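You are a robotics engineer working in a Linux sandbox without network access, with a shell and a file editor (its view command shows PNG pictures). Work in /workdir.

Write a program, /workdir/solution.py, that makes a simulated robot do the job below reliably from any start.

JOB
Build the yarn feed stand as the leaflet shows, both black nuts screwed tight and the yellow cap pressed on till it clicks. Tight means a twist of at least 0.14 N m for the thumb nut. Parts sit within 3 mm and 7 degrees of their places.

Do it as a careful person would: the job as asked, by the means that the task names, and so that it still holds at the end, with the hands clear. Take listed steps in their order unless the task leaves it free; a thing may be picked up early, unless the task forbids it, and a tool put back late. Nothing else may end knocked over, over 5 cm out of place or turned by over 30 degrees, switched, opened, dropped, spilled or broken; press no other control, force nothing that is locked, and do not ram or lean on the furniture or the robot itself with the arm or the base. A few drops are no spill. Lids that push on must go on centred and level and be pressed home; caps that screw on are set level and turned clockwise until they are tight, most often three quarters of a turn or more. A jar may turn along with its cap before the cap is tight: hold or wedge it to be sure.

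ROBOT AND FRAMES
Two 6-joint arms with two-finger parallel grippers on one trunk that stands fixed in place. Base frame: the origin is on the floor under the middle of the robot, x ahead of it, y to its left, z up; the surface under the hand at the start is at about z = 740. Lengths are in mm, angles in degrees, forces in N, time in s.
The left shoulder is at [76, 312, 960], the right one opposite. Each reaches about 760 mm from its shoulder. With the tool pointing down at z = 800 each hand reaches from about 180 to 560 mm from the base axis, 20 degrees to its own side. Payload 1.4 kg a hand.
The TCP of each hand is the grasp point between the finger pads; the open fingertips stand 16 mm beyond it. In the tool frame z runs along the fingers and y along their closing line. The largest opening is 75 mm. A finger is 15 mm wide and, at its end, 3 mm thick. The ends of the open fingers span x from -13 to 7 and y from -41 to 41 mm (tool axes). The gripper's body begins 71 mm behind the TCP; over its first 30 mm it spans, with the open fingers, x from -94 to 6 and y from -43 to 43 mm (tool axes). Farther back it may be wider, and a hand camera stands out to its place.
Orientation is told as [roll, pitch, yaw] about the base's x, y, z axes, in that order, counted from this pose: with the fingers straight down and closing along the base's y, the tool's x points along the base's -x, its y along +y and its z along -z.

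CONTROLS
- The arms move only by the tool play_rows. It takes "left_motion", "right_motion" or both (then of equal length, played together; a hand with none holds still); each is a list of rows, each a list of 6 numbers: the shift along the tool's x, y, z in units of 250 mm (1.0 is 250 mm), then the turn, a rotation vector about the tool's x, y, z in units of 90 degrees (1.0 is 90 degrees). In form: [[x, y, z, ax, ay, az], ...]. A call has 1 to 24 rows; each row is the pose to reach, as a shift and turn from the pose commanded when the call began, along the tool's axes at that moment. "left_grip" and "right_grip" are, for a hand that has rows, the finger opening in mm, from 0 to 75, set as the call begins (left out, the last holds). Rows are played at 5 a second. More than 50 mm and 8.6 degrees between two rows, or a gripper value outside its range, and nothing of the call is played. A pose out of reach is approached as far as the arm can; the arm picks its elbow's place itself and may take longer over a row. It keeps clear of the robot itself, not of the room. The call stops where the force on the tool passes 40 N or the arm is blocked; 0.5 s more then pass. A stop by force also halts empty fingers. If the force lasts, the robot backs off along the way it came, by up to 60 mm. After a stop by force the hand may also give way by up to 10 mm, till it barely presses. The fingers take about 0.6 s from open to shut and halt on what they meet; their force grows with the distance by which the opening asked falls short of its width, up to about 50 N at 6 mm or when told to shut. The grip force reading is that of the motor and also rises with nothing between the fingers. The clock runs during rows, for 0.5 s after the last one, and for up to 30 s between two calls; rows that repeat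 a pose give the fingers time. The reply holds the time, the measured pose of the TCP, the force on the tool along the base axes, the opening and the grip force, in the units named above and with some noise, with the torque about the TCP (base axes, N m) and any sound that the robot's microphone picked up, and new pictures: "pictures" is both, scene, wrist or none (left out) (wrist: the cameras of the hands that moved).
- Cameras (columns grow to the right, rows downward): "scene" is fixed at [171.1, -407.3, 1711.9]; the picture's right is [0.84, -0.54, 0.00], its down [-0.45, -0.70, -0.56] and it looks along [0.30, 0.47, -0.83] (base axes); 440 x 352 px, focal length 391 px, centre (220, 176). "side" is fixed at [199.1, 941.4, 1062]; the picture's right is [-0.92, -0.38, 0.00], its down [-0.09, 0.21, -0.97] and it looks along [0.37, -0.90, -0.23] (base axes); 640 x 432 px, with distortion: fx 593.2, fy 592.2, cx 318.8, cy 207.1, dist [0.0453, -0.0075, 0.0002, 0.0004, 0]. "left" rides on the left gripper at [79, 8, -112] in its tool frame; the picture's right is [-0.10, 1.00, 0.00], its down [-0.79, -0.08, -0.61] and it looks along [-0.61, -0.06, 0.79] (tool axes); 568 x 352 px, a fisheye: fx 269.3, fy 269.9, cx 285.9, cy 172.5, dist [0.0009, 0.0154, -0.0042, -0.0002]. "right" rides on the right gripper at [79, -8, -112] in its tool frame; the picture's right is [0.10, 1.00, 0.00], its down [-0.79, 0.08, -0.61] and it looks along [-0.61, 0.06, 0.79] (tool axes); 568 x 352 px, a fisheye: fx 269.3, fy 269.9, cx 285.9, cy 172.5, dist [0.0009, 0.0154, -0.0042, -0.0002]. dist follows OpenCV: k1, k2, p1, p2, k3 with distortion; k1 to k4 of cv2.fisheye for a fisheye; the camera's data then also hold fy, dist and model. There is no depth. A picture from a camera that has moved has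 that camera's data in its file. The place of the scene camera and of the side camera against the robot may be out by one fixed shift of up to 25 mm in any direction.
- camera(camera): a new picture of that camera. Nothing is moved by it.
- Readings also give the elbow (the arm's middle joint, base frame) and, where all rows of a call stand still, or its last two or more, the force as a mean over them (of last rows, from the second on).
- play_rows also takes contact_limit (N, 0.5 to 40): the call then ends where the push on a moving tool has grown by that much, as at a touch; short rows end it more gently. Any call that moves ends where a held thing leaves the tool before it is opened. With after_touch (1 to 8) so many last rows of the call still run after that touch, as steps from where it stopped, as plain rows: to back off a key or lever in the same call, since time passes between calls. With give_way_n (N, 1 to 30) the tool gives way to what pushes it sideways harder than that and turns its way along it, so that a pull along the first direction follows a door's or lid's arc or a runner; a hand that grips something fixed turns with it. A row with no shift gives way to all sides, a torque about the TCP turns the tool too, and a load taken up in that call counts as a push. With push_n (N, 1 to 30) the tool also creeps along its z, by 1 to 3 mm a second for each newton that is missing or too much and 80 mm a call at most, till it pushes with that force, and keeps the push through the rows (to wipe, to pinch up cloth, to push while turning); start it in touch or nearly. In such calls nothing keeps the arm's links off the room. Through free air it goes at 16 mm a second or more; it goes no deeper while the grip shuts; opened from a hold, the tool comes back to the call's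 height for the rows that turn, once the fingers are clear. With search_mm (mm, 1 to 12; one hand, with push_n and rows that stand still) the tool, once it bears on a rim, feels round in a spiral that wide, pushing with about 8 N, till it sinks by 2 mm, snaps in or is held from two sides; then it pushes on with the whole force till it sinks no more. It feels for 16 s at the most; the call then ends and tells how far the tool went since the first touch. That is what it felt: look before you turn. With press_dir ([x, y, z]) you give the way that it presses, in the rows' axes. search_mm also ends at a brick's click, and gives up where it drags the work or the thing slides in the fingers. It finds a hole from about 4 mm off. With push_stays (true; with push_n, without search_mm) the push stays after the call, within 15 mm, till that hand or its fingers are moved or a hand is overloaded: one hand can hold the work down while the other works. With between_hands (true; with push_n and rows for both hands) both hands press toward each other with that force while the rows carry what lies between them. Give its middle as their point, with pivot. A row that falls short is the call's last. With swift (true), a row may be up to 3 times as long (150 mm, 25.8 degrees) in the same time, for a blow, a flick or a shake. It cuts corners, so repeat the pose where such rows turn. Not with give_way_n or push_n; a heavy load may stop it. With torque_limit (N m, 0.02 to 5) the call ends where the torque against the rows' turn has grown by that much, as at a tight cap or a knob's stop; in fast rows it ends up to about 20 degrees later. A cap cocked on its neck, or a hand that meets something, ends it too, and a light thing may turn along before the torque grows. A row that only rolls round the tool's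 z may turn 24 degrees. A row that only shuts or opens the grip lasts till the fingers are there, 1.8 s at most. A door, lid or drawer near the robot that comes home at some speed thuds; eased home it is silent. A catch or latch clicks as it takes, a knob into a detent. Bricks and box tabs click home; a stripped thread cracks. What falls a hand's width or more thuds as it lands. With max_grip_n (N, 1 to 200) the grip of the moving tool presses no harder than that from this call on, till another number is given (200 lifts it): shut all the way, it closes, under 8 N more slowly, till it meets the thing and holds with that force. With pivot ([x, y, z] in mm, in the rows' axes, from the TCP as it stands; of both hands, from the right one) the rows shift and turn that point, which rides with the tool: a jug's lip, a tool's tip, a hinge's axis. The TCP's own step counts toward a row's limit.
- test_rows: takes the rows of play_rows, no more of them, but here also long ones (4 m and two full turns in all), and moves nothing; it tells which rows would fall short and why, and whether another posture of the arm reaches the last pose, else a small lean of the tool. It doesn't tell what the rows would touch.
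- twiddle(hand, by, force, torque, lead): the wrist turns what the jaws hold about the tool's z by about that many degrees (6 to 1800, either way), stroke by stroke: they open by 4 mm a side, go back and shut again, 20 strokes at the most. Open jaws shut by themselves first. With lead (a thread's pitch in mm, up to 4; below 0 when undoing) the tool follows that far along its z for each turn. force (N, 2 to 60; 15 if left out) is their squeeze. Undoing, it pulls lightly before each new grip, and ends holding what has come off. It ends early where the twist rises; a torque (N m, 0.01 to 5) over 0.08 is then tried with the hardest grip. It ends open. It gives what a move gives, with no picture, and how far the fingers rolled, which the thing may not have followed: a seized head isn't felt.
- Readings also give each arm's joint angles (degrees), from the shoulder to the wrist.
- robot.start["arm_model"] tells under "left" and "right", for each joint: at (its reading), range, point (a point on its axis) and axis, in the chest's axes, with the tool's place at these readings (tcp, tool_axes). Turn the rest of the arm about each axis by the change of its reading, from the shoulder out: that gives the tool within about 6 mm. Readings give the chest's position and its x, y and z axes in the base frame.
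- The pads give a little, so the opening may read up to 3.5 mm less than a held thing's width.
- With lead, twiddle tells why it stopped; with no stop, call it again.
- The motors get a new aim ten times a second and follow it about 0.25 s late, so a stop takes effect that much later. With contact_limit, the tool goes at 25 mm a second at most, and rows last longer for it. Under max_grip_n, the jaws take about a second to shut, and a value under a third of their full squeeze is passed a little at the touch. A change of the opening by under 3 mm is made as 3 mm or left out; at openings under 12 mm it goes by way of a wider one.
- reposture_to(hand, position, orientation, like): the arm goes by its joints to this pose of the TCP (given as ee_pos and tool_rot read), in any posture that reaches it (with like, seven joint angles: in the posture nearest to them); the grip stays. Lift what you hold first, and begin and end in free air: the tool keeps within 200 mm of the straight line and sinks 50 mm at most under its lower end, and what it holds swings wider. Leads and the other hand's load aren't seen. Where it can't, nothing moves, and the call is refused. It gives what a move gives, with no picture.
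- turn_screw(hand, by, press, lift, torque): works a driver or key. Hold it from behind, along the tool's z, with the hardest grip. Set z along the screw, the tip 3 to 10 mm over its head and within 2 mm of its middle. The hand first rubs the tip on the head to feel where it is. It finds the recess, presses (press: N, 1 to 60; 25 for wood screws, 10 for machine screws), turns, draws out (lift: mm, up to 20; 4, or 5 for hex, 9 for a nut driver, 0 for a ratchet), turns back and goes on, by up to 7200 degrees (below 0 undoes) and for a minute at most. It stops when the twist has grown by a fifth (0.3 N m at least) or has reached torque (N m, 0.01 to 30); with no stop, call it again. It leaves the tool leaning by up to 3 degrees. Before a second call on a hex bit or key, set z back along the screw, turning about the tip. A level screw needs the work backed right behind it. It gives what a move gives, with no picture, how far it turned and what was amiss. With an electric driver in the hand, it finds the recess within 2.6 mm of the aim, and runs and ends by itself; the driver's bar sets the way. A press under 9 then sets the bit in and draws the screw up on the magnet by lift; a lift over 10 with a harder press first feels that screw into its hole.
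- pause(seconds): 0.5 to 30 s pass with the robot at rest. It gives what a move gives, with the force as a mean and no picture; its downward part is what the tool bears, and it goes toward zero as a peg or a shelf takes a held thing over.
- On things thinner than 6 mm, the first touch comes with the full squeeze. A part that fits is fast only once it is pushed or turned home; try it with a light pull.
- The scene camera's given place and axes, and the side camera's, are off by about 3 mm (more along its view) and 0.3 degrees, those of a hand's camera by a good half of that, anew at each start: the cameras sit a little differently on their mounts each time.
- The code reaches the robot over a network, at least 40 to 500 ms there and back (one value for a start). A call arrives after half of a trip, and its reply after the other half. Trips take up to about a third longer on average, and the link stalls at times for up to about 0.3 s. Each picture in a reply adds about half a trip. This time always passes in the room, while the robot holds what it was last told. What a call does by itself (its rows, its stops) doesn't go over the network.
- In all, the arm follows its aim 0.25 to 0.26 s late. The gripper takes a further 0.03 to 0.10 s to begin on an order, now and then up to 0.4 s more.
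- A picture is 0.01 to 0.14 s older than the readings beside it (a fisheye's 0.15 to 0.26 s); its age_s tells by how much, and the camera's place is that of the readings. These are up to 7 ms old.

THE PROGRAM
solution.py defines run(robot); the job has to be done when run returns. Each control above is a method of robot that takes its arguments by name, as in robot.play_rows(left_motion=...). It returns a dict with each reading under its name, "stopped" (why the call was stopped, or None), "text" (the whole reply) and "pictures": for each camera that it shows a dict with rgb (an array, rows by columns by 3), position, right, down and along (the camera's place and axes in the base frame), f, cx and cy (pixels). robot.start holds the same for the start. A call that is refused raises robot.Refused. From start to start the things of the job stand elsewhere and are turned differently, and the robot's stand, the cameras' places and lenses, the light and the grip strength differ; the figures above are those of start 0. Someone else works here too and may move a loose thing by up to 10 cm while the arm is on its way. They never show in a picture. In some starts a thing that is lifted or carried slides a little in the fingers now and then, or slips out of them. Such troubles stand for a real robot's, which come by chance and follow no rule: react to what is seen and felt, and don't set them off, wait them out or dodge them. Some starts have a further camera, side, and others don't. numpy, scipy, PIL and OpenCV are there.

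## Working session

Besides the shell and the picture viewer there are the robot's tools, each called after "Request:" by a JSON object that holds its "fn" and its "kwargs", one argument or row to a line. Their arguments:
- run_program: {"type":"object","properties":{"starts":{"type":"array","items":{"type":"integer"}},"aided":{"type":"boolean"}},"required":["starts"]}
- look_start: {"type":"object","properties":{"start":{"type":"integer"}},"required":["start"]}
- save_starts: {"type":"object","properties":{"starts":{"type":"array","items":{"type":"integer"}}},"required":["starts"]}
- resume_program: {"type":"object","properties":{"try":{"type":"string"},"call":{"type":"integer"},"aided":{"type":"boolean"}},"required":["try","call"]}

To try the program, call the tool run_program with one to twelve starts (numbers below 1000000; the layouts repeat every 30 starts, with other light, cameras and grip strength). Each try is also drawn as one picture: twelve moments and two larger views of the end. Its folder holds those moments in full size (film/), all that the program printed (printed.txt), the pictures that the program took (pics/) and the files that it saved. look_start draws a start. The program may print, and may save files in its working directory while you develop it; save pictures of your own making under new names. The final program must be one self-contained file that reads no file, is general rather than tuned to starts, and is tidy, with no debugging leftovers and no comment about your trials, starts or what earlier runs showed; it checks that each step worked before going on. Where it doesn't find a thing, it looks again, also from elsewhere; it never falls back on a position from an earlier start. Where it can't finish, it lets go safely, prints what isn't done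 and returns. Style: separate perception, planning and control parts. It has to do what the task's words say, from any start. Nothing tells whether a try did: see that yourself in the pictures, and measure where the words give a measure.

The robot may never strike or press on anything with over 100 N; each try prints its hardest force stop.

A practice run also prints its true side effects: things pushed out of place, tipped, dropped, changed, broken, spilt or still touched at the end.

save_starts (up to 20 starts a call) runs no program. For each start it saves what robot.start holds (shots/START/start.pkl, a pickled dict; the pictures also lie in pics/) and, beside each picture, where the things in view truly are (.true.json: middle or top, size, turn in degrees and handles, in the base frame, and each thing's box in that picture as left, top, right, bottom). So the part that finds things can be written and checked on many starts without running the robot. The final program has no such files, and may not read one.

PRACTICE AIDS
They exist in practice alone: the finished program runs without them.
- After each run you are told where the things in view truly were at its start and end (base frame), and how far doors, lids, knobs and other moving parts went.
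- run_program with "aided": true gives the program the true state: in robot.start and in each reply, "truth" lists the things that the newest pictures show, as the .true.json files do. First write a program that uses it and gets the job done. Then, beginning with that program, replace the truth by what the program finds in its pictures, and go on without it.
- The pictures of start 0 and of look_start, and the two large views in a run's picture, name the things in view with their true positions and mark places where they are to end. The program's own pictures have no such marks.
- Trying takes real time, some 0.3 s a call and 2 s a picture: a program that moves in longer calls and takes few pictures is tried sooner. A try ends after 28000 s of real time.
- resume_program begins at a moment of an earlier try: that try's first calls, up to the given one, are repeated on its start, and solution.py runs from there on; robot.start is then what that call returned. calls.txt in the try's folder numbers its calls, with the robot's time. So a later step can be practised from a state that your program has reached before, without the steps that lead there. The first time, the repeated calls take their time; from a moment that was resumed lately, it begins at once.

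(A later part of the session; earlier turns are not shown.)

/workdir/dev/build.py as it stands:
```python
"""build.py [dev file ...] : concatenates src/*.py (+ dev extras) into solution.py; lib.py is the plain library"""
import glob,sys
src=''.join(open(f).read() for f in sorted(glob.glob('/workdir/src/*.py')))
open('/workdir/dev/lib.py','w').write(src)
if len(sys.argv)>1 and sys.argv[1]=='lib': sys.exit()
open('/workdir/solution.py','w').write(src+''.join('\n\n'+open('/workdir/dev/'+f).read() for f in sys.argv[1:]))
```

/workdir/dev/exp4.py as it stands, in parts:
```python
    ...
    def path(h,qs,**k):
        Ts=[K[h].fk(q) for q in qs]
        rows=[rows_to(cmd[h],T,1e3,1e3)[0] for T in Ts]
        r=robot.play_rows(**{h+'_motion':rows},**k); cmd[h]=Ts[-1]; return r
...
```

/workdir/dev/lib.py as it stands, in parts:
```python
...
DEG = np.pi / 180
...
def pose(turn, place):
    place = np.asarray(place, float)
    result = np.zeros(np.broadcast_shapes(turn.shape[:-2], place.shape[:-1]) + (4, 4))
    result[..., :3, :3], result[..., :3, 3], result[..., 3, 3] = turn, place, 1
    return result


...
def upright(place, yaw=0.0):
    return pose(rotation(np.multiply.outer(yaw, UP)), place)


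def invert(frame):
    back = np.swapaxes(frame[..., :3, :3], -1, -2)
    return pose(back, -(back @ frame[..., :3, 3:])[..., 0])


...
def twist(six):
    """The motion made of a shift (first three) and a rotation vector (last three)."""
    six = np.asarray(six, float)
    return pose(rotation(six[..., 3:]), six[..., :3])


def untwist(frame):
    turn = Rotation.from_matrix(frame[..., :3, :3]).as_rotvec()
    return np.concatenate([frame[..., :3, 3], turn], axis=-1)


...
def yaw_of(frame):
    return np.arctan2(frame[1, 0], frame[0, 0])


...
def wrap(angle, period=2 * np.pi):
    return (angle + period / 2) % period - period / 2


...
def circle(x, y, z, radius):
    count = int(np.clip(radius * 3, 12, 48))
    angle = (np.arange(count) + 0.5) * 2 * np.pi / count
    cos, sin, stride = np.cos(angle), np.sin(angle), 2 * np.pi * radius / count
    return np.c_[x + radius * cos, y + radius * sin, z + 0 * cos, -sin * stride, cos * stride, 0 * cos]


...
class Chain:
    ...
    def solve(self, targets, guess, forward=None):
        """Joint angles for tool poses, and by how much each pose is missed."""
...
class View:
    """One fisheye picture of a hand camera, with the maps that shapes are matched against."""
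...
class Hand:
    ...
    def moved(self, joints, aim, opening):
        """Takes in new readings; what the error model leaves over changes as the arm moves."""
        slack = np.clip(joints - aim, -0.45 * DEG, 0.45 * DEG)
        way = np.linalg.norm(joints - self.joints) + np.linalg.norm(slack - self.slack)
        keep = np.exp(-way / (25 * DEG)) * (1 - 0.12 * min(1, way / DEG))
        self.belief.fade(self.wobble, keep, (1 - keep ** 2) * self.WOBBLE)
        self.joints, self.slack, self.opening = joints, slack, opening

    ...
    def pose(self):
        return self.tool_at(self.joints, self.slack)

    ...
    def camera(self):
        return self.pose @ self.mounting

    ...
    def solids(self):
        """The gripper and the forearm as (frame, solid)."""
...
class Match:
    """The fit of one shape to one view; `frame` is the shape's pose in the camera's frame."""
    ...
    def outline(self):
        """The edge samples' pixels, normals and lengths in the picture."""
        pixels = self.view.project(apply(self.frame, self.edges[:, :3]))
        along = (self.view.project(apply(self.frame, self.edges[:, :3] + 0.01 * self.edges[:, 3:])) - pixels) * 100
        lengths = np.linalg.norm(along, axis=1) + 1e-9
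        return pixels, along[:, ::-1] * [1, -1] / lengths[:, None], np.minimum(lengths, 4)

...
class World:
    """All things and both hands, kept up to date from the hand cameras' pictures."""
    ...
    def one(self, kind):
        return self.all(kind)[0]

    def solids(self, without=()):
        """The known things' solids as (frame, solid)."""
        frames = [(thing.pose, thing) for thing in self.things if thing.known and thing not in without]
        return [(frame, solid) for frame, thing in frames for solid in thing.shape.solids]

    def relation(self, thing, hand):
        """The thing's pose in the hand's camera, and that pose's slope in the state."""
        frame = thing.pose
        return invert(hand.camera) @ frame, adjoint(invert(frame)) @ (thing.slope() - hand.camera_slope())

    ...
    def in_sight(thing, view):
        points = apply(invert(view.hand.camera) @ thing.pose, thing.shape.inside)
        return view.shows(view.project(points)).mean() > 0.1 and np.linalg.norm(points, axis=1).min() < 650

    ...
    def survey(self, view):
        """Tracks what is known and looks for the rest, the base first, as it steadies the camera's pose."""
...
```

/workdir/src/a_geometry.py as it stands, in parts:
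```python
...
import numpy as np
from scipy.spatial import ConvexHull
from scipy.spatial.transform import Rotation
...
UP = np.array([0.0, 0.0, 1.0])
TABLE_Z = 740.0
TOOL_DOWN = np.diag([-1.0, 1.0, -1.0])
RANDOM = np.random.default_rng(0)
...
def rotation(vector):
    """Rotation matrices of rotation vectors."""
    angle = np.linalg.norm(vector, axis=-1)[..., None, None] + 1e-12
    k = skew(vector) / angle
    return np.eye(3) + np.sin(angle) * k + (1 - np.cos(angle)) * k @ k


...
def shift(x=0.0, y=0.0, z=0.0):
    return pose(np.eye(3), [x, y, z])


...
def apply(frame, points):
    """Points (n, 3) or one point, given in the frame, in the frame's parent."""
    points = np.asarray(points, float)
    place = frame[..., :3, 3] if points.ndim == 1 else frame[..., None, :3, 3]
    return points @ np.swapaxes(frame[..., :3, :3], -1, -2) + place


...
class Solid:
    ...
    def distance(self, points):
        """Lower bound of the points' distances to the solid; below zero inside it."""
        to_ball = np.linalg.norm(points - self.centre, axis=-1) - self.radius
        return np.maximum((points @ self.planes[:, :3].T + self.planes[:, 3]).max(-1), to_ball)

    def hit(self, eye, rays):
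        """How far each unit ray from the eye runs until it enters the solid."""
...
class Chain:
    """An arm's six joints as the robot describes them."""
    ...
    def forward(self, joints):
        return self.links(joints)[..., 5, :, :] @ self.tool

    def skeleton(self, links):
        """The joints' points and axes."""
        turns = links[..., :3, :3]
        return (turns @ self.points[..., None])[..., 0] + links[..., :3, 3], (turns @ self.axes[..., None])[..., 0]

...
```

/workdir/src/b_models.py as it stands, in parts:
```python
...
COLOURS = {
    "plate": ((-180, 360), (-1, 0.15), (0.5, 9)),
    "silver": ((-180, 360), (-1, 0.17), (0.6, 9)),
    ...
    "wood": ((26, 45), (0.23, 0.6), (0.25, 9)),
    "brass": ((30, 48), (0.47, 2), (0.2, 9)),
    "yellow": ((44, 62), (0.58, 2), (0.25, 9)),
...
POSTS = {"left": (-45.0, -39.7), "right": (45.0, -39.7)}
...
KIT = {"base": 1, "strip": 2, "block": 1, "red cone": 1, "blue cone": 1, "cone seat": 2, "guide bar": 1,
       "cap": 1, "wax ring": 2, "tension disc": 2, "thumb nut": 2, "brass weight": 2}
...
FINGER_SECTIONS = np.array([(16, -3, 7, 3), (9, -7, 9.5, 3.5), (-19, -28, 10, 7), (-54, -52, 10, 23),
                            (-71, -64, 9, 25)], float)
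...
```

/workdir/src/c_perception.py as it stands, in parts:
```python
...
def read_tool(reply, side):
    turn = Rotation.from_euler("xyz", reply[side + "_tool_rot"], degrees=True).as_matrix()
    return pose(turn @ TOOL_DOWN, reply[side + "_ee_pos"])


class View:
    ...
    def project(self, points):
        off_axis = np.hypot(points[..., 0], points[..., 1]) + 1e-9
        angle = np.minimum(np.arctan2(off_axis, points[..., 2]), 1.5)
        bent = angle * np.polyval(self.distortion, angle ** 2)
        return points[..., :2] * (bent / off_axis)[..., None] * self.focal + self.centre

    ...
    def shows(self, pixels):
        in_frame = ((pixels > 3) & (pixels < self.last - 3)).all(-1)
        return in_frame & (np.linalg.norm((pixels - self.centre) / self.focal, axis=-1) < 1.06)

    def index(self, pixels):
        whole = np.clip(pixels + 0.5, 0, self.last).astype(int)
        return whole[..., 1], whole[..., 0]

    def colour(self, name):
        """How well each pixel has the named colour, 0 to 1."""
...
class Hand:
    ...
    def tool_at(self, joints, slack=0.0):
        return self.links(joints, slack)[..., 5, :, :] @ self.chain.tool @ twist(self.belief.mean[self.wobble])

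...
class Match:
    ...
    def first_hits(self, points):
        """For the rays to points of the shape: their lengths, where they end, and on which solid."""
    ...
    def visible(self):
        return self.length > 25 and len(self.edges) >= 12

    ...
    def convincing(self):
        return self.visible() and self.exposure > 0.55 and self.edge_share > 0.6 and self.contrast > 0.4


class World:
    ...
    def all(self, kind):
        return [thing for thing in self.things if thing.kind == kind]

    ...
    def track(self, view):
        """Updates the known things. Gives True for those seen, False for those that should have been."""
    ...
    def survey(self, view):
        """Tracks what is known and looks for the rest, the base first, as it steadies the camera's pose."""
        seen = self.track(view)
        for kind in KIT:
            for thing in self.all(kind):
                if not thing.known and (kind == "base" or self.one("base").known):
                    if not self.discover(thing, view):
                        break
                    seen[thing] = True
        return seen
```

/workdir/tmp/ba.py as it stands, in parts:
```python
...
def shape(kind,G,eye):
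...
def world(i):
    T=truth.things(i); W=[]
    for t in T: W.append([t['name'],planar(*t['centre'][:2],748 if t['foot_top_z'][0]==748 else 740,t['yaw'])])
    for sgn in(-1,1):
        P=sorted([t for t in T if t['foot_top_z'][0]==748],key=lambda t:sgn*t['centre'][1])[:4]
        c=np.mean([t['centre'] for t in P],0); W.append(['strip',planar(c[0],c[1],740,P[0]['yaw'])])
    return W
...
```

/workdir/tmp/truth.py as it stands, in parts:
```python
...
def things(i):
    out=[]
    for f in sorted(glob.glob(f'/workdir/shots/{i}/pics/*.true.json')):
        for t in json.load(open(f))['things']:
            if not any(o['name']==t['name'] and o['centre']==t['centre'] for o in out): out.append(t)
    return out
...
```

```bash
cd /workdir; cat > dev/devtools.py <<'EOF'
import sys; sys.path.insert(0,'/workdir/dev'); sys.path.insert(0,'/workdir/tmp')
from lib import *
import lib,pickle,time,truth
np.set_printoptions(precision=2,suppress=True,linewidth=200)
NAME={'feed stand base':'base','square mast':'block','mast cap':'cap'}
def truths(i):
    out=[]
    for t in truth.things(i%30):
        k=NAME.get(t['name'],t['name'])
        if k=='yarn cone': k='blue cone' if t['centre'][1]>30 else 'red cone'
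        out.append((k,upright([*t['centre'][:2],748 if t['foot_top_z'][0]==748 else 740],t['yaw']*DEG)))
    for s in(-1,1):
        P=sorted([T for k,T in out if T[2,3]==748],key=lambda T:s*T[1,3])[:4]
        c=np.mean([T[:3,3] for T in P],0); out.append(('strip',upright([c[0],c[1],740],yaw_of(P[0]))))
    return out
def overlay(world,view,rgb,s=2):
    im=cv2.resize(rgb[:,:,::-1],None,fx=s,fy=s,interpolation=cv2.INTER_CUBIC)
    for t in world.things:
        if not t.known or not world.in_sight(t,view): continue
        fr,_=world.relation(t,view.hand); cam=view.hand.camera
        so=world.solids([t])+[p for h in world.hands.values() for p in h.solids()]
        m=Match(view,t.shape,fr,np.zeros((6,6)),[(invert(a)@cam,b) for a,b in so])
        for u in m.outline()[0]: cv2.circle(im,tuple(((u+.5)*s-.5).round().astype(int)),0 if s<3 else 1,(0,255,255),-1)
    return np.ascontiguousarray(im[::-1,::-1])
EOF
cat > tmp/t1.py <<'EOF'
import sys; sys.path.insert(0,'/workdir/dev')
from devtools import *
verbose='-v' in sys.argv
for st in [int(a) for a in sys.argv[1:] if a!='-v']:
    S,LOG=pickle.load(open(f'runs/007_start{st}/log.pkl','rb')); w=World(S); TR=truths(st); t0=time.time(); ims=[]; first={}
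    om=w.match
    def m2(t,v):
        m=om(t,v)
        if verbose:
            P=(v.hand.camera@m.frame); d=min(np.linalg.norm(P[:2,3]-T[:2,3]) for k,T in TR if k==t.kind or (k=='block' and t.kind=='mast'))
            print('    %-13s d=%4.0f len %4.0f exp %.2f edge %.2f col %.2f con %.2f'%(t.kind,d,m.length,m.exposure,m.edge_share,m.colour_share,m.contrast))
        return m
    w.match=m2
    for i,(h,aim,r) in enumerate(LOG):
        p=r['pictures'][h]; H=w.hands[h]; C=twist(untwist(pose(np.c_[p['right'],p['down'],p['along']],p['position'])))
        q,e=H.chain.solve(C@invert(H.camera_in_tool),aim); H.moved(q,aim,0); v=View(p,H)
        seen=w.survey(v)
        print(st,i,h,'seen',sum(seen.values()),'missed',[t.kind for t,s in seen.items() if not s],'unknown',sum(not t.known for t in w.things))
        ims.append(overlay(w,v,p['rgb'],1.5))
        if i==3: H.moved(H.chain.rest,H.chain.rest,0)
    B=w.one('base').pose; Bt=TR[0][1]; print(' base',untwist(invert(Bt)@B)*[1,1,1,57,57,57],'time',time.time()-t0)
    for t in w.things:
        if not t.known: print('  UNKNOWN',t.kind); continue
        P=Bt@invert(B)@t.pose; c=[T for k,T in TR if k==t.kind or (k=='block' and t.kind=='mast')]; T=min(c,key=lambda T:np.linalg.norm(T[:3,3]-P[:3,3]))
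        d=P[:3,3]-T[:3,3]
        if verbose or np.linalg.norm(d[:2])>3: print('  ',t.kind,d,round(wrap(yaw_of(P)-yaw_of(T),t.shape.period or 1e-9)/DEG,1))
    cv2.imwrite(f'tmp/sv{st}.png',np.vstack([np.hstack([ims[i],ims[i+4]]) for i in range(3)]))
EOF
python3 tmp/t1.py 1 -v 2>&1 | head -90
```

```text
    base          d=  17 len 1461 exp 0.97 edge 0.52 col 0.97 con 0.91
    base          d=  81 len 1088 exp 0.82 edge 0.37 col 0.75 con 0.58
    base          d=  54 len 1417 exp 0.97 edge 0.35 col 0.83 con 0.74
    base          d=  17 len 1409 exp 0.95 edge 0.89 col 0.96 con 0.92
    base          d=  79 len 1114 exp 0.83 edge 0.42 col 0.75 con 0.58
    base          d=  17 len 1407 exp 0.95 edge 0.89 col 0.96 con 0.92
    strip         d= 112 len   48 exp 0.02 edge 1.00 col 0.50 con 0.50
    strip         d=  16 len  349 exp 1.00 edge 0.77 col 0.60 con 0.60
    strip         d=  16 len  353 exp 1.00 edge 0.77 col 0.60 con 0.60
    strip         d= 111 len   47 exp 0.02 edge 1.00 col 0.50 con 0.50
    strip         d=  16 len  352 exp 1.00 edge 0.77 col 0.60 con 0.60
    strip         d=  58 len   57 exp 0.03 edge 0.37 col 0.50 con 0.41
    strip         d= 114 len   49 exp 0.02 edge 0.95 col 0.50 con 0.50
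    strip         d=  17 len  350 exp 1.00 edge 0.76 col 0.60 con 0.60
    strip         d=  18 len  281 exp 0.19 edge 0.83 col 0.67 con 0.67
    strip         d= 372 len  236 exp 1.00 edge 0.56 col 0.05 con 0.04
    strip         d=  17 len  354 exp 1.00 edge 0.76 col 0.60 con 0.60
    strip         d= 115 len   49 exp 0.02 edge 1.00 col 0.50 con 0.50
    block         d= 360 len  217 exp 1.00 edge 0.38 col 0.47 con 0.47
    block         d= 365 len  247 exp 1.00 edge 0.42 col 0.44 con 0.44
    block         d= 347 len  203 exp 0.99 edge 0.35 col 0.49 con 0.49
    block         d= 363 len  196 exp 1.00 edge 0.32 col 0.46 con 0.45
    block         d= 470 len   51 exp 0.00 edge 0.85 col 0.50 con 0.50
    block         d= 355 len  195 exp 1.00 edge 0.36 col 0.39 con 0.39
    red cone      d=  28 len  185 exp 1.00 edge 0.67 col 0.96 con 0.96
    red cone      d=  27 len  182 exp 1.00 edge 0.69 col 0.94 con 0.94
    red cone      d=  31 len  186 exp 1.00 edge 0.83 col 0.94 con 0.94
    red cone      d=  26 len  187 exp 1.00 edge 0.68 col 0.94 con 0.94
    red cone      d=  32 len  184 exp 1.00 edge 0.82 col 0.94 con 0.94
    red cone      d=  41 len  183 exp 1.00 edge 0.65 col 0.91 con 0.91
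    blue cone     d=  30 len  259 exp 1.00 edge 0.78 col 0.97 con 0.97
    blue cone     d=  30 len  261 exp 1.00 edge 0.78 col 0.97 con 0.97
    blue cone     d=  30 len  262 exp 1.00 edge 0.79 col 0.98 con 0.98
    blue cone     d=  30 len  261 exp 1.00 edge 0.77 col 0.97 con 0.97
    blue cone     d= 867 len  152 exp 1.00 edge 0.40 col 0.77 con 0.52
    blue cone     d=  28 len  269 exp 1.00 edge 0.52 col 0.94 con 0.94
    cone seat     d=  24 len  207 exp 1.00 edge 0.93 col 1.00 con 1.00
    cone seat     d=  26 len  117 exp 1.00 edge 0.94 col 0.99 con 0.99
    cone seat     d=  24 len  207 exp 1.00 edge 0.93 col 1.00 con 1.00
    cone seat     d=  26 len  118 exp 1.00 edge 0.94 col 0.99 con 0.99
    cone seat     d=  26 len  117 exp 1.00 edge 0.94 col 0.99 con 0.99
    cone seat     d=  24 len  207 exp 1.00 edge 0.92 col 1.00 con 1.00
    cone seat     d=  26 len  206 exp 1.00 edge 0.93 col 1.00 con 1.00
    cone seat     d=  27 len   75 exp 0.24 edge 0.95 col 0.94 con 0.94
    cone seat     d=  26 len  209 exp 1.00 edge 0.90 col 1.00 con 1.00
    cone seat     d=  27 len   70 exp 0.27 edge 0.95 col 0.95 con 0.95
    cone seat     d=  26 len  207 exp 1.00 edge 0.89 col 1.00 con 1.00
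    cone seat     d=  27 len  113 exp 1.00 edge 0.95 col 0.99 con 0.99
    guide bar     d=  34 len  404 exp 1.00 edge 0.96 col 0.86 con 0.86
    guide bar     d=  34 len  401 exp 1.00 edge 0.96 col 0.86 con 0.86
    guide bar     d=  35 len  401 exp 1.00 edge 0.96 col 0.86 con 0.86
    guide bar     d=  35 len  405 exp 1.00 edge 0.96 col 0.86 con 0.86
    guide bar     d= 103 len  481 exp 1.00 edge 0.52 col 0.58 con 0.54
    guide bar     d=1018 len  287 exp 1.00 edge 0.54 col 0.35 con 0.34
    cap           d=  20 len   87 exp 1.00 edge 0.95 col 0.93 con 0.93
    cap           d=  20 len   88 exp 1.00 edge 0.94 col 0.93 con 0.93
    cap           d=  20 len   88 exp 1.00 edge 0.97 col 0.93 con 0.93
    wax ring      d=  15 len   77 exp 1.00 edge 0.94 col 1.00 con 0.98
    wax ring      d=  15 len   77 exp 1.00 edge 0.97 col 1.00 con 0.98
    wax ring      d=  15 len  104 exp 1.00 edge 0.94 col 1.00 con 0.98
    wax ring      d= 416 len   56 exp 0.79 edge 0.42 col 0.29 con 0.26
    wax ring      d=  15 len   77 exp 1.00 edge 0.92 col 1.00 con 0.98
    wax ring      d= 417 len   58 exp 0.85 edge 0.49 col 0.30 con 0.28
    wax ring      d=  20 len   25 exp 0.00 edge 0.00 col 0.00 con 0.00
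    wax ring      d=  19 len   53 exp 0.00 edge 0.88 col 0.50 con 0.50
    wax ring      d= 418 len   56 exp 0.85 edge 0.44 col 0.28 con 0.26
    wax ring      d=  18 len   85 exp 0.81 edge 0.93 col 1.00 con 0.99
    wax ring      d=  18 len   33 exp 0.17 edge 0.96 col 1.00 con 1.00
    wax ring      d= 419 len   62 exp 0.91 edge 0.57 col 0.24 con 0.22
    tension disc  d=  22 len   65 exp 1.00 edge 0.94 col 0.94 con 0.61
    tension disc  d= 436 len   74 exp 0.98 edge 0.48 col 0.97 con 0.48
    tension disc  d= 217 len  145 exp 1.00 edge 0.24 col 0.99 con 0.62
    tension disc  d= 382 len   65 exp 0.89 edge 0.53 col 0.90 con 0.44
    tension disc  d= 394 len   72 exp 0.94 edge 0.39 col 0.99 con 0.40
    tension disc  d= 290 len  101 exp 1.00 edge 0.30 col 1.00 con 0.51
    tension disc  d=  24 len   27 exp 0.00 edge 1.00 col 0.50 con 0.16
    tension disc  d= 381 len   65 exp 0.88 edge 0.57 col 0.92 con 0.46
    tension disc  d= 218 len  147 exp 1.00 edge 0.27 col 0.99 con 0.66
    tension disc  d= 436 len   74 exp 0.98 edge 0.49 col 0.97 con 0.47
    tension disc  d= 394 len   70 exp 0.93 edge 0.40 col 0.97 con 0.39
    tension disc  d= 394 len   70 exp 0.93 edge 0.39 col 0.95 con 0.38
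    thumb nut     d=  20 len   58 exp 1.00 edge 0.94 col 0.93 con 0.88
    thumb nut     d= 472 len   60 exp 1.00 edge 0.63 col 0.84 con 0.72
    thumb nut     d= 475 len   60 exp 1.00 edge 0.55 col 0.87 con 0.76
    thumb nut     d= 187 len   55 exp 0.61 edge 0.72 col 0.83 con 0.82
    thumb nut     d=  47 len   26 exp 0.40 edge 0.38 col 0.61 con 0.28
    thumb nut     d= 272 len    0 exp 0.00 edge 0.00 col 0.00 con 0.00
    thumb nut     d=  20 len   50 exp 0.01 edge 0.91 col 0.50 con 0.46
    thumb nut     d=  20 len   33 exp 0.24 edge 0.89 col 1.00 con 0.96
    thumb nut     d= 474 len   60 exp 1.00 edge 0.50 col 0.86 con 0.76
```

```bash
cd /workdir; export OMP_NUM_THREADS=1 OPENBLAS_NUM_THREADS=1; python3 tmp/t1.py 1 2 3 4 8 10 2>&1 | cut -c1-170
```

```text
1 0 left seen 12 missed [] unknown 7
1 1 left seen 12 missed [] unknown 0
1 2 left seen 8 missed [] unknown 0
1 3 left seen 16 missed ['brass weight'] unknown 0
1 4 right seen 14 missed ['brass weight'] unknown 0
1 5 right seen 14 missed [] unknown 0
1 6 right seen 8 missed [] unknown 0
1 7 right seen 12 missed [] unknown 0
 base [19.61 10.21 -0.19  0.    0.   -1.67] time 7.294930696487427
   strip [1.74 2.88 0.09] -0.6
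   guide bar [ 2.99  1.95 -0.15] 0.2
   tension disc [2.07 3.12 0.03] 0.0
   thumb nut [ 1.99  2.89 -0.02] 0.0
   brass weight [1.87 3.55 0.02] 0.0
2 0 left seen 16 missed [] unknown 2
2 1 left seen 17 missed [] unknown 0
2 2 left seen 8 missed [] unknown 0
2 3 left seen 14 missed [] unknown 0
2 4 right seen 15 missed [] unknown 0
2 5 right seen 12 missed [] unknown 0
2 6 right seen 12 missed [] unknown 0
2 7 right seen 13 missed [] unknown 0
 base [14.48 -5.7  -0.13  0.    0.   -0.46] time 7.56529974937439
3 0 left seen 12 missed [] unknown 7
3 1 left seen 13 missed [] unknown 1
3 2 left seen 6 missed [] unknown 1
3 3 left seen 15 missed [] unknown 0
3 4 right seen 16 missed [] unknown 0
3 5 right seen 10 missed [] unknown 0
3 6 right seen 9 missed [] unknown 0
3 7 right seen 13 missed [] unknown 0
 base [-3.37  7.49 -0.19  0.    0.    1.17] time 8.91642451286316
   strip [1.53 3.16 0.13] -0.1
   red cone [-2.93 -2.07  0.49] 0.0
   blue cone [3.47 0.72 0.29] -0.0
   guide bar [3.56 2.45 0.07] -0.8
   cap [-2.83 -1.43 -0.04] -0.0
   wax ring [0.82 3.64 0.01] -0.0
   tension disc [ 1.77  3.41 -0.16] -0.0
   thumb nut [ 1.45  3.3  -0.12] -0.0
   brass weight [ 2.19  2.9  -0.12] -0.0
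4 0 left seen 0 missed [] unknown 19
4 1 left seen 12 missed [] unknown 6
4 2 left seen 9 missed [] unknown 5
4 3 left seen 13 missed [] unknown 2
4 4 right seen 14 missed [] unknown 1
4 5 right seen 11 missed ['wax ring', 'thumb nut'] unknown 0
4 6 right seen 8 missed [] unknown 0
4 7 right seen 11 missed ['thumb nut', 'brass weight'] unknown 0
 base [-4.21 -5.51 -0.09  0.    0.    1.68] time 8.580803394317627
   wax ring [  1.46 -11.29  -7.97] 0.0
   thumb nut [-5.44 13.72 -0.36] 0.0
   brass weight [ 1.75  3.82 -0.28] -0.0
8 0 left seen 13 missed [] unknown 6
8 1 left seen 11 missed [] unknown 0
8 2 left seen 8 missed ['thumb nut', 'brass weight'] unknown 0
8 3 left seen 13 missed [] unknown 0
8 4 right seen 12 missed [] unknown 0
8 5 right seen 13 missed [] unknown 0
8 6 right seen 7 missed ['thumb nut'] unknown 0
8 7 right seen 13 missed [] unknown 0
 base [ 2.01 -1.07 -0.2   0.    0.    0.37] time 7.622328281402588
   red cone [ 1.4  -2.79  0.61] -0.0
   thumb nut [ 400.04 -145.95   -7.78] -0.0
   brass weight [435.6    0.28  -7.74] -0.0
10 0 left seen 16 missed [] unknown 3
10 1 left seen 13 missed [] unknown 0
10 2 left seen 9 missed [] unknown 0
10 3 left seen 13 missed ['brass weight'] unknown 0
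10 4 right seen 18 missed ['brass weight'] unknown 0
10 5 right seen 14 missed [] unknown 0
10 6 right seen 11 missed [] unknown 0
10 7 right seen 11 missed [] unknown 0
 base [-2.2  -1.94  0.01  0.    0.    0.62] time 7.981567859649658
```

View /workdir/tmp/sv1.png

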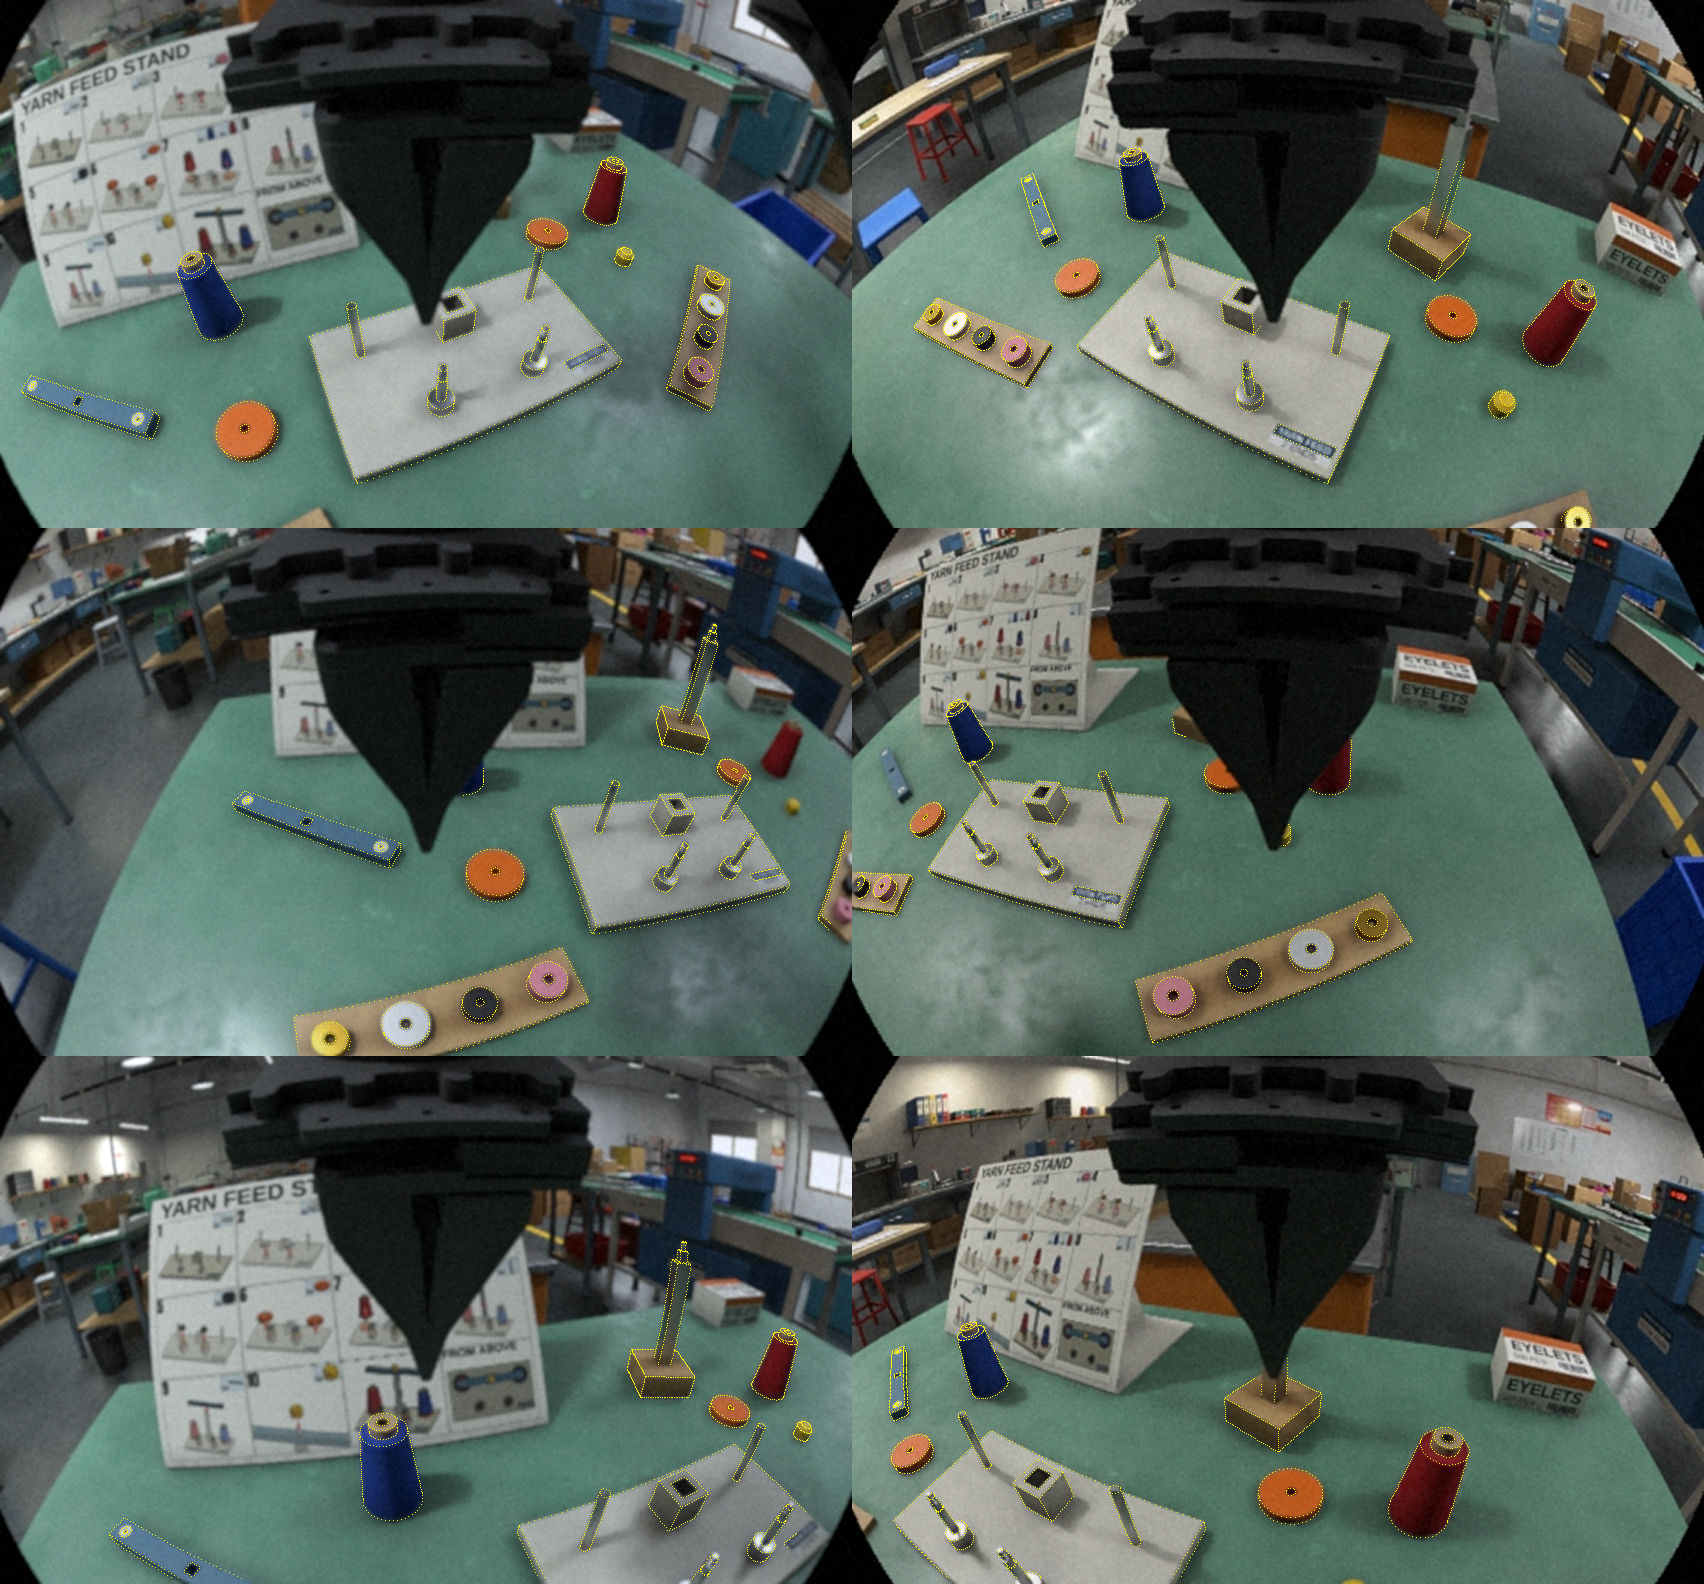

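```bash
cd /workdir/src && python3 - <<'EOF'
import re
p='c_perception.py'; s=open(p).read()
s=s.replace('''        return self.visible() and self.exposure > 0.55 and self.edge_share > 0.6 and self.contrast > 0.4
''','''        needed = 0.78 if self.shape.size < 45 else 0.66
        return (self.length > 55 and self.exposure > 0.55 and self.edge_share > needed and self.contrast > 0.4
                and self.on_table())

    def on_table(self):
        """Whether the bare ground round the foot has the table's colour; this rules out printed likenesses."""
        foot = self.shape.around * [1.2, 1.2, 0]
        pixels = self.view.project(apply(self.frame, foot))
        bare = self.view.shows(pixels) & (self.first_hits(foot)[2] < 0)
        return bare.mean() < 0.25 or self.view.colour("table")[self.view.index(pixels[bare])].mean() > 0.35
''')
s=s.replace('''        """Tracks what is known and looks for the rest, the base first, as it steadies the camera's pose."""
        seen = self.track(view)
        for kind in KIT:
            for thing in self.all(kind):
                if not thing.known and (kind == "base" or self.one("base").known):
''','''        """Tracks what is known and looks for the rest: first the base, then what the parts lie on."""
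        seen = self.track(view)
        for kind in KIT:
            first = {"base": [], "strip": self.all("base")}.get(kind, self.all("base") + self.all("strip"))
            for thing in self.all(kind):
                if not thing.known and all(other.known for other in first):
''')
open(p,'w').write(s)
p='b_models.py'; s=open(p).read()
s=s.replace('''    "plate": ((-180''','''    "table": ((120, 175), (0.1, 0.5), (0.35, 9)),
    "plate": ((-180''')
s=s.replace('"brass": ((30, 48)','"brass": ((30, 53)')
s+='''

def gripper_balls():
    """Balls (x, y, z, radius, jaw) that fill the gripper; jaw is -1 or 1 on a finger, else 0."""
    balls = []
    for z in (14, 9, 3, -4, -12, -22, -34, -47, -60):
        far, near, thick = (np.interp(-z, -FINGER_SECTIONS[:, 0], FINGER_SECTIONS[:, k]) for k in (1, 2, 3))
        radius = max(2, thick / 2)
        for x, jaw in product(np.linspace(far + radius, near - radius, 3 if z > 0 else 5), (-1, 1)):
            balls.append((x, jaw * radius, z, radius, jaw))
    balls += [(x, y, -85, 20, 0) for x in (-75, -43, -11) for y in (-32, 0, 32)]
    balls += [(-44.6, 0, z, 44, 0) for z in (-125, -165)]
    balls += [(81, 0, -115, 24, 0), (50, 0, -125, 18, 0), (20, 0, -130, 18, 0)]
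    return np.array(balls)


GRIPPER_BALLS = gripper_balls()
'''
open(p,'w').write(s)
EOF
cat > d_planning.py <<'EOF'


# ======================================================================================
# Planning
# ======================================================================================

class Trouble(Exception):
    """A step has not gone as planned."""


def tilted(tilt):
    """The tool's turn with its fingers pointing down and, by the tilt, outward along x."""
    return rotation(np.multiply.outer(tilt, [0, -1, 0])) @ TOOL_DOWN


def pad_grip(tilt, height, pad=(1, 0, 9)):
    """The tool's pose in a thing's frame with the given point of the pads on its axis at that height."""
    return pose(tilted(tilt), height * UP - tilted(tilt) @ pad)


def low_grip(tilt, lift=0.0):
    """The tool's pose in a flat thing's frame with the fingertips level with its underside."""
    grip = pad_grip(tilt, 0)
    return shift(z=lift - apply(grip, (7, 0, 16))[2]) @ grip


class Planner:
    """Finds joint angles and routes for one arm."""

    def __init__(self, world, side):
        self.world, self.hand, self.chain = world, world.hands[side], world.hands[side].chain
        self.other = next(hand for hand in world.hands.values() if hand is not self.hand)
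        self.outward = 1 if side == "left" else -1

    def bearing(self, place):
        """The direction from the arm's foot to a place."""
        offset = np.asarray(place)[..., :2] - self.chain.points[0, :2]
        return np.arctan2(offset[..., 1], offset[..., 0])

    def solve(self, tools, near=None, slack=0.0):
        """Joint readings at which the tool truly is at these poses, and which of them are well in reach."""
        if near is None:
            near = np.zeros(tools.shape[:-2] + (6,)) + np.radians([0, 50, 65, 35, 90, 0])
            near[..., 0] = self.bearing(tools[..., :3, 3]) * self.chain.axes[0, 2]
        joints, miss = self.chain.solve(tools, near, lambda q: self.hand.tool_at(q, slack))
        room = np.minimum(joints - self.chain.limits[0], self.chain.limits[1] - joints).min(-1)
        return joints, (miss < 0.5) & (room > 4 * DEG) & (joints[..., 2] > 22 * DEG)

    def balls(self, hand, joints, opening):
        """Centres and radii of the balls that fill an arm and what it holds."""
        links = hand.links(joints, 0.0)
        local = GRIPPER_BALLS[:, :4] + np.outer(GRIPPER_BALLS[:, 4], [0, opening / 2, 0, 0])
        for thing in self.world.things:
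            if thing.known and thing.parent is hand:
                corners = np.vstack([solid.corners for solid in thing.shape.solids] + [thing.shape.inside[:40]])
                local = np.vstack([local, np.c_[apply(invert(hand.pose) @ thing.pose, corners), 0 * corners[:, 0]]])
        points = hand.chain.skeleton(links)[0]
        forearm = points[..., 2:3, :] + np.linspace(0, 1, 6)[:, None] * (points[..., 3:4, :] - points[..., 2:3, :])
        centres = np.concatenate([apply(hand.tool_at(joints), local[:, :3]), forearm], -2)
        return centres, np.r_[local[:, 3], [42] * 6]

    def clearance(self, joints, opening=None, without=(), table=True, other=None):
        """For each posture, the gap to the nearest thing, to the table and (less a margin) to the other arm."""
        centres, radii = self.balls(self.hand, joints, self.hand.opening if opening is None else opening)
        gaps = centres[..., 2] - TABLE_Z + (0 if table else 100 * (radii < 8))
        held = [thing for thing in self.world.things if thing.parent in self.world.hands.values()]
        for frame, solid in self.world.solids(held + list(without)):
            near = np.linalg.norm(centres - apply(frame, solid.centre), axis=-1) < solid.radius + radii + 60
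            if near.any():
                gaps[near] = np.minimum(gaps[near], solid.distance(apply(invert(frame), centres[near])))
        gaps = (gaps - radii).min(-1)
        if other is not False:
            theirs, their_radii = self.balls(self.other, self.other.joints if other is None else other,
                                             self.other.opening)
            apart = cdist(centres.reshape(-1, 3), theirs) - their_radii
            gaps = np.minimum(gaps, (apart.min(1).reshape(centres.shape[:-1]) - radii).min(-1) - 15)
        return gaps

    def best(self, tools, opening, without=(), wanted=8.0):
        """Joint angles for each of the tool poses and a cost: low where the arm has room and is at ease."""
        joints, reached = self.solve(tools)
        cost = np.full(reached.shape, np.inf)
        if reached.any():
            q = joints[reached]
            gaps = self.clearance(q, opening, without, table=False, other=False)
            cost[reached] = (np.where(gaps < 0.5, np.inf, 3 * np.maximum(0, 1 - gaps / wanted) ** 2)
                             + (np.abs(q[:, 5]) / (80 * DEG)) ** 2 + ((q[:, 4] - 90 * DEG) / (40 * DEG)) ** 2
                             + np.maximum(0, (50 * DEG - q[:, 2]) / (20 * DEG)) ** 2)
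        return joints, cost

    def route(self, goal, opening=None):
        """Corners of a path through joint space that keeps clear, lifting the arm no more than needed."""
        start, home, fallback = self.hand.joints, self.home(), (-np.inf, None)
        lifts = [np.radians([0, -lift, 0, 0, 0, 0]) for lift in (0, 4, 8, 13, 20, 28)]
        options = [[start + lift, goal + lift] for lift in lifts]
        options += [[start + lift, home, goal + lift] for lift in lifts[1:]]
        options += [[start + lift, np.r_[start[0], home[1:]], np.r_[goal[0], home[1:]], goal + lift] for lift in lifts[1:]]
        for corners in options:
            path = self.steps([start, *corners, goal], 12, 4 * DEG)
            gaps = self.clearance(np.vstack([start, path]), opening)
            way = np.r_[0, np.linalg.norm(np.diff(self.chain.forward(np.vstack([start, path]))[:, :3, 3], axis=0), axis=1)].cumsum()
            wanted = np.minimum(28, np.minimum(gaps[0] - 1 + 0.2 * way, gaps[-1] - 1 + 0.2 * (way[-1] - way)))
            spare = (gaps - wanted).min()
            if spare >= 0:
                return [*corners, goal]
            fallback = max(fallback, (spare, [*corners, goal]), key=lambda entry: entry[0])
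        if fallback[0] < -18:
            raise Trouble(f"no clear route for the {self.hand.side} arm")
        return fallback[1]

    def steps(self, corners, length, angle):
        """Joint angles along the corners, so dense that the tool moves and turns no more than given."""
        path = []
        for start, end in zip(corners, corners[1:]):
            tools = self.chain.forward(np.linspace(start, end, 7))
            moves = untwist(invert(tools[:-1]) @ tools[1:])
            count = 6 * max(np.linalg.norm(moves[:, :3], axis=1).max() / length,
                            np.linalg.norm(moves[:, 3:], axis=1).max() / angle)
            path += list(np.linspace(start, end, int(np.ceil(count)) + 1)[1:])
        return np.array(path or [corners[-1]])

    def home(self):
        """A folded posture, high and to the arm's own side."""
        return np.radians([0, 5, 100, 70, 90, 0])

    def viewpoint(self, target, across=None, other=None, distance=200.0):
        """A posture whose camera has a free, near view of the target, if asked across another line of sight."""
        joints = np.radians(RANDOM.uniform([-35, -5, 40, -30, 55, -35], [35, 75, 135, 80, 125, 35], (12000, 6)))
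        joints[:, 0] += self.bearing(target) * self.chain.axes[0, 2]
        tools = self.hand.tool_at(joints)
        cameras = tools @ self.hand.mounting
        sight, local = target - cameras[:, :3, 3], apply(invert(cameras), target)
        length = np.linalg.norm(sight, axis=1)
        sideways, downward = np.arctan2(local[:, 0], local[:, 2]), np.arctan2(local[:, 1], local[:, 2])
        dip = np.arcsin(-sight[:, 2] / length)
        cost = np.abs(length - distance) / 100 + ((dip - (30 if across is not None else 50) * DEG) / (20 * DEG)) ** 2
        if across is not None:
            cost += 2 * (sight[:, :2] @ across[:2] / np.linalg.norm(sight[:, :2], axis=1) / np.linalg.norm(across[:2])) ** 2
        clear = (np.abs(sideways) < 40 * DEG) & (downward > -26 * DEG) & (downward < np.abs(sideways) * 0.7 - 17 * DEG)
        order = np.argsort(np.where(clear & (tools[:, 2, 3] > TABLE_Z + 50), cost, np.inf))[:min(250, clear.sum())]
        cost = cost[order] + 5 * np.maximum(0, 1 - self.clearance(joints[order], other=other) / 45)
        for frame, solid in self.world.solids([t for t in self.world.things if t.parent in self.world.hands.values()]):
            back = invert(frame)
            rays = -sight[order] / length[order, None] @ back[:3, :3].T
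            cost += 2 * (np.abs(solid.hit(apply(back, target), rays) - 130) < 105)
        return joints[order[cost.argmin()]]
EOF
sed -i 's/^from scipy.spatial import ConvexHull/from scipy.spatial import ConvexHull\nfrom scipy.spatial.distance import cdist/' a_geometry.py
cat > e_control.py <<'EOF'


# ======================================================================================
# Control
# ======================================================================================

class Arm:
    """Moves one arm by joint angles. Each joint trails its aim by its friction, which is allowed for."""

    ROW_UNITS = np.repeat([250.0, np.pi / 2], 3)
    LAG = np.radians([0.35, 1.3, 0.75, 0.8, 0.65, 0.55])

    def __init__(self, rig, side):
        self.rig, self.side = rig, side
        self.hand, self.plan = rig.world.hands[side], Planner(rig.world, side)
        self.chain = self.hand.chain
        self.command, self.aim = read_tool(rig.robot.start, side), self.chain.rest
        # Every fine move ends with the joints running this way, which brings the tool about straight down.
        self.run_in = np.radians([0.7 * self.plan.outward, 3.2, -1.0, -1.0, 1.3 * self.plan.outward, 1.2])
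        self.lead = np.sign(self.run_in) * self.LAG
        self.force = np.zeros(3)

    def read(self, reply, stopped=False):
        tool = read_tool(reply, self.side)
        joints = self.chain.solve(tool, np.radians(reply[self.side + "_joint angles"])[Chain.JOINTS])[0]
        if stopped:
            self.command, self.aim = tool, joints
        self.hand.moved(joints, self.aim, reply[self.side + "_gripper_width"])
        self.force = np.array(reply.get(self.side + "_mean force", reply[self.side + "_ft_force"]))
        self.torque = np.array(reply[self.side + "_wrist_torque"])

    def play(self, aims, opening=None, **options):
        """Plays one row for each of the joint aims."""
        if opening is not None:
            options[self.side + "_grip"] = float(np.clip(opening, 0, 75))
        for first in range(0, len(aims), 24):
            part = np.array(aims[first:first + 24])
            tools = self.chain.forward(part)
            options[self.side + "_motion"] = (untwist(invert(self.command) @ tools) / self.ROW_UNITS).tolist()
            reply = self.rig.robot.play_rows(**options)
            self.command, self.aim = tools[-1], part[-1]
            self.rig.read(reply, self)
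            if reply["stopped"]:
                break
        return reply

    def follow(self, corners, pace=35.0, rest=2, **options):
        """Runs the aim through the corners at so many mm a row."""
        path = list(self.plan.steps([self.aim, *corners], pace, min(pace / 5, 7) * DEG))
        reply = self.play(path + path[-1:] * rest, **options)
        if reply["stopped"]:
            raise Trouble(f"the {self.side} arm was stopped: {reply['stopped']}")

    def leading(self, start, end):
        """The aim that takes the joints from the start to the end against their friction."""
        return end + self.LAG * np.clip((end - start) / (0.4 * DEG), -1, 1)

    def travel(self, goal, **options):
        corners = [self.hand.joints] + self.plan.route(goal)
        self.follow([self.leading(a, b) for a, b in zip(corners, corners[1:]) if np.abs(b - a).max() > 1e-6], **options)

    def grip(self, opening, **options):
        self.play([self.aim] * 5, opening, **options)

    def settle(self, goal, learn=True, **options):
        """Backs off upward and runs in to the goal, always alike, so that the joints trail alike."""
        back, end = goal - self.run_in - np.sign(self.run_in) * self.LAG, goal + self.lead
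        path = list(self.plan.steps([self.aim, back], 22, 4 * DEG)) + [back] * 2
        reply = self.play(path + list(np.linspace(back, end, 7)[1:]) + [end] * 3, **options)
        if reply["stopped"]:
            raise Trouble(f"the {self.side} arm was stopped: {reply['stopped']}")
        if learn:
            self.lead += 0.7 * np.clip(goal - self.hand.joints, -DEG, DEG)


class Rig:
    """The robot with both arms and the picture of the world that its readings and cameras feed."""

    def __init__(self, robot):
        self.robot, self.world = robot, World(robot.start)
        self.arms = {side: Arm(self, side) for side in self.world.hands}

    def other(self, arm):
        return next(other for other in self.arms.values() if other is not arm)

    def read(self, reply, mover=None):
        for arm in self.arms.values():
            arm.read(reply, stopped=arm is mover and bool(reply["stopped"]))
        self.reply = reply

    def views(self, *arms):
        """Pictures from these hands, taken once they are at rest."""
        reply = self.robot.play_rows(pictures="wrist", **{arm.side + "_motion": [[0.0] * 6] * 2 for arm in arms})
        self.read(reply)
        return [View(reply["pictures"][arm.side], arm.hand) for arm in arms]

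    def look(self, *arms):
        """Updates the world. Gives True for things seen, False for those only missed."""
        seen = {}
        for view in self.views(*arms):
            for thing, found in self.world.survey(view).items():
                seen[thing] = found or seen.get(thing, False)
        return seen
EOF
cd ..; cat > dev/harness.py <<'EOF'
import pickle,time,os,traceback
np.set_printoptions(precision=2,suppress=True,linewidth=200)
class Logged:
    def __init__(s,robot): s.r=robot; s.start=robot.start; s.log=[]; s.Refused=robot.Refused; s.n=0
    def __getattr__(s,name):
        if name.startswith('__') or name=='r': raise AttributeError(name)
        def f(**k):
            r=getattr(s.r,name)(**k); s.n+=1; s.log.append((name,k,r))
            if r.get('stopped'): print('   [call %d stopped: %s]'%(s.n,r['stopped']))
            for l in r['text'].split('\n'):
                if any(w in l.lower() for w in('sound','heard','click','thud','crack','microphone')): print('   [call %d: %s]'%(s.n,l))
            return r
        return f
    def save(s): pickle.dump((s.start,s.log),open('log.pkl','wb'))
def survey(rig):
    for a in rig.arms.values(): a.grip(0)
    for az,t,p in((0,0,[290,220]),(-20,8,[410,110])):
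        for a in rig.arms.values():
            s=a.plan.outward
            q,ok=a.plan.solve(upright([p[0],30+p[1]*s,960],az*s*DEG)@pose(tilted(t*DEG),[0,0,0])); a.travel(q); rig.look(a)
    print('unknown',[t.kind for t in rig.world.things if not t.known])
def run(robot):
    robot=Logged(robot)
    try: experiment(robot)
    except Exception: print(traceback.format_exc())
    robot.save()
EOF
cat > dev/exp6.py <<'EOF'
def experiment(robot):
    rig=Rig(robot); w=rig.world
    survey(rig)
    for a in rig.arms.values(): a.travel(a.plan.home())
    for a in rig.arms.values():
        B=w.one('base').pose
        for at,z,t in((POSTS[a.side],90,22),((-a.plan.outward*280,-120),60,10),((a.plan.outward*90,35),150,55)):
            p=apply(B,[*at,z]); T=upright(p,a.plan.bearing(p))@low_grip(t*DEG)
            q,ok=a.plan.solve(T); print(a.side,ok,q/DEG, 'run-in',(a.chain.forward(q)-a.chain.forward(q-a.run_in))[:3,3])
            a.travel(q-a.run_in)
            for i in range(7):
                g=q+RANDOM.normal(size=6)*.1*DEG
                a.settle(g); R=rotation(UP*-a.plan.bearing(p))
                print('  ',(a.hand.joints-g)/DEG,R@(a.chain.forward(a.hand.joints)-a.chain.forward(g))[:3,3])
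            q0=a.hand.joints; rig.views(a); print('   creep',(a.hand.joints-q0)/DEG,'lead',a.lead/DEG)
        a.travel(a.plan.home())
EOF
python3 dev/build.py harness.py exp6.py
```

```text
(no output)
```

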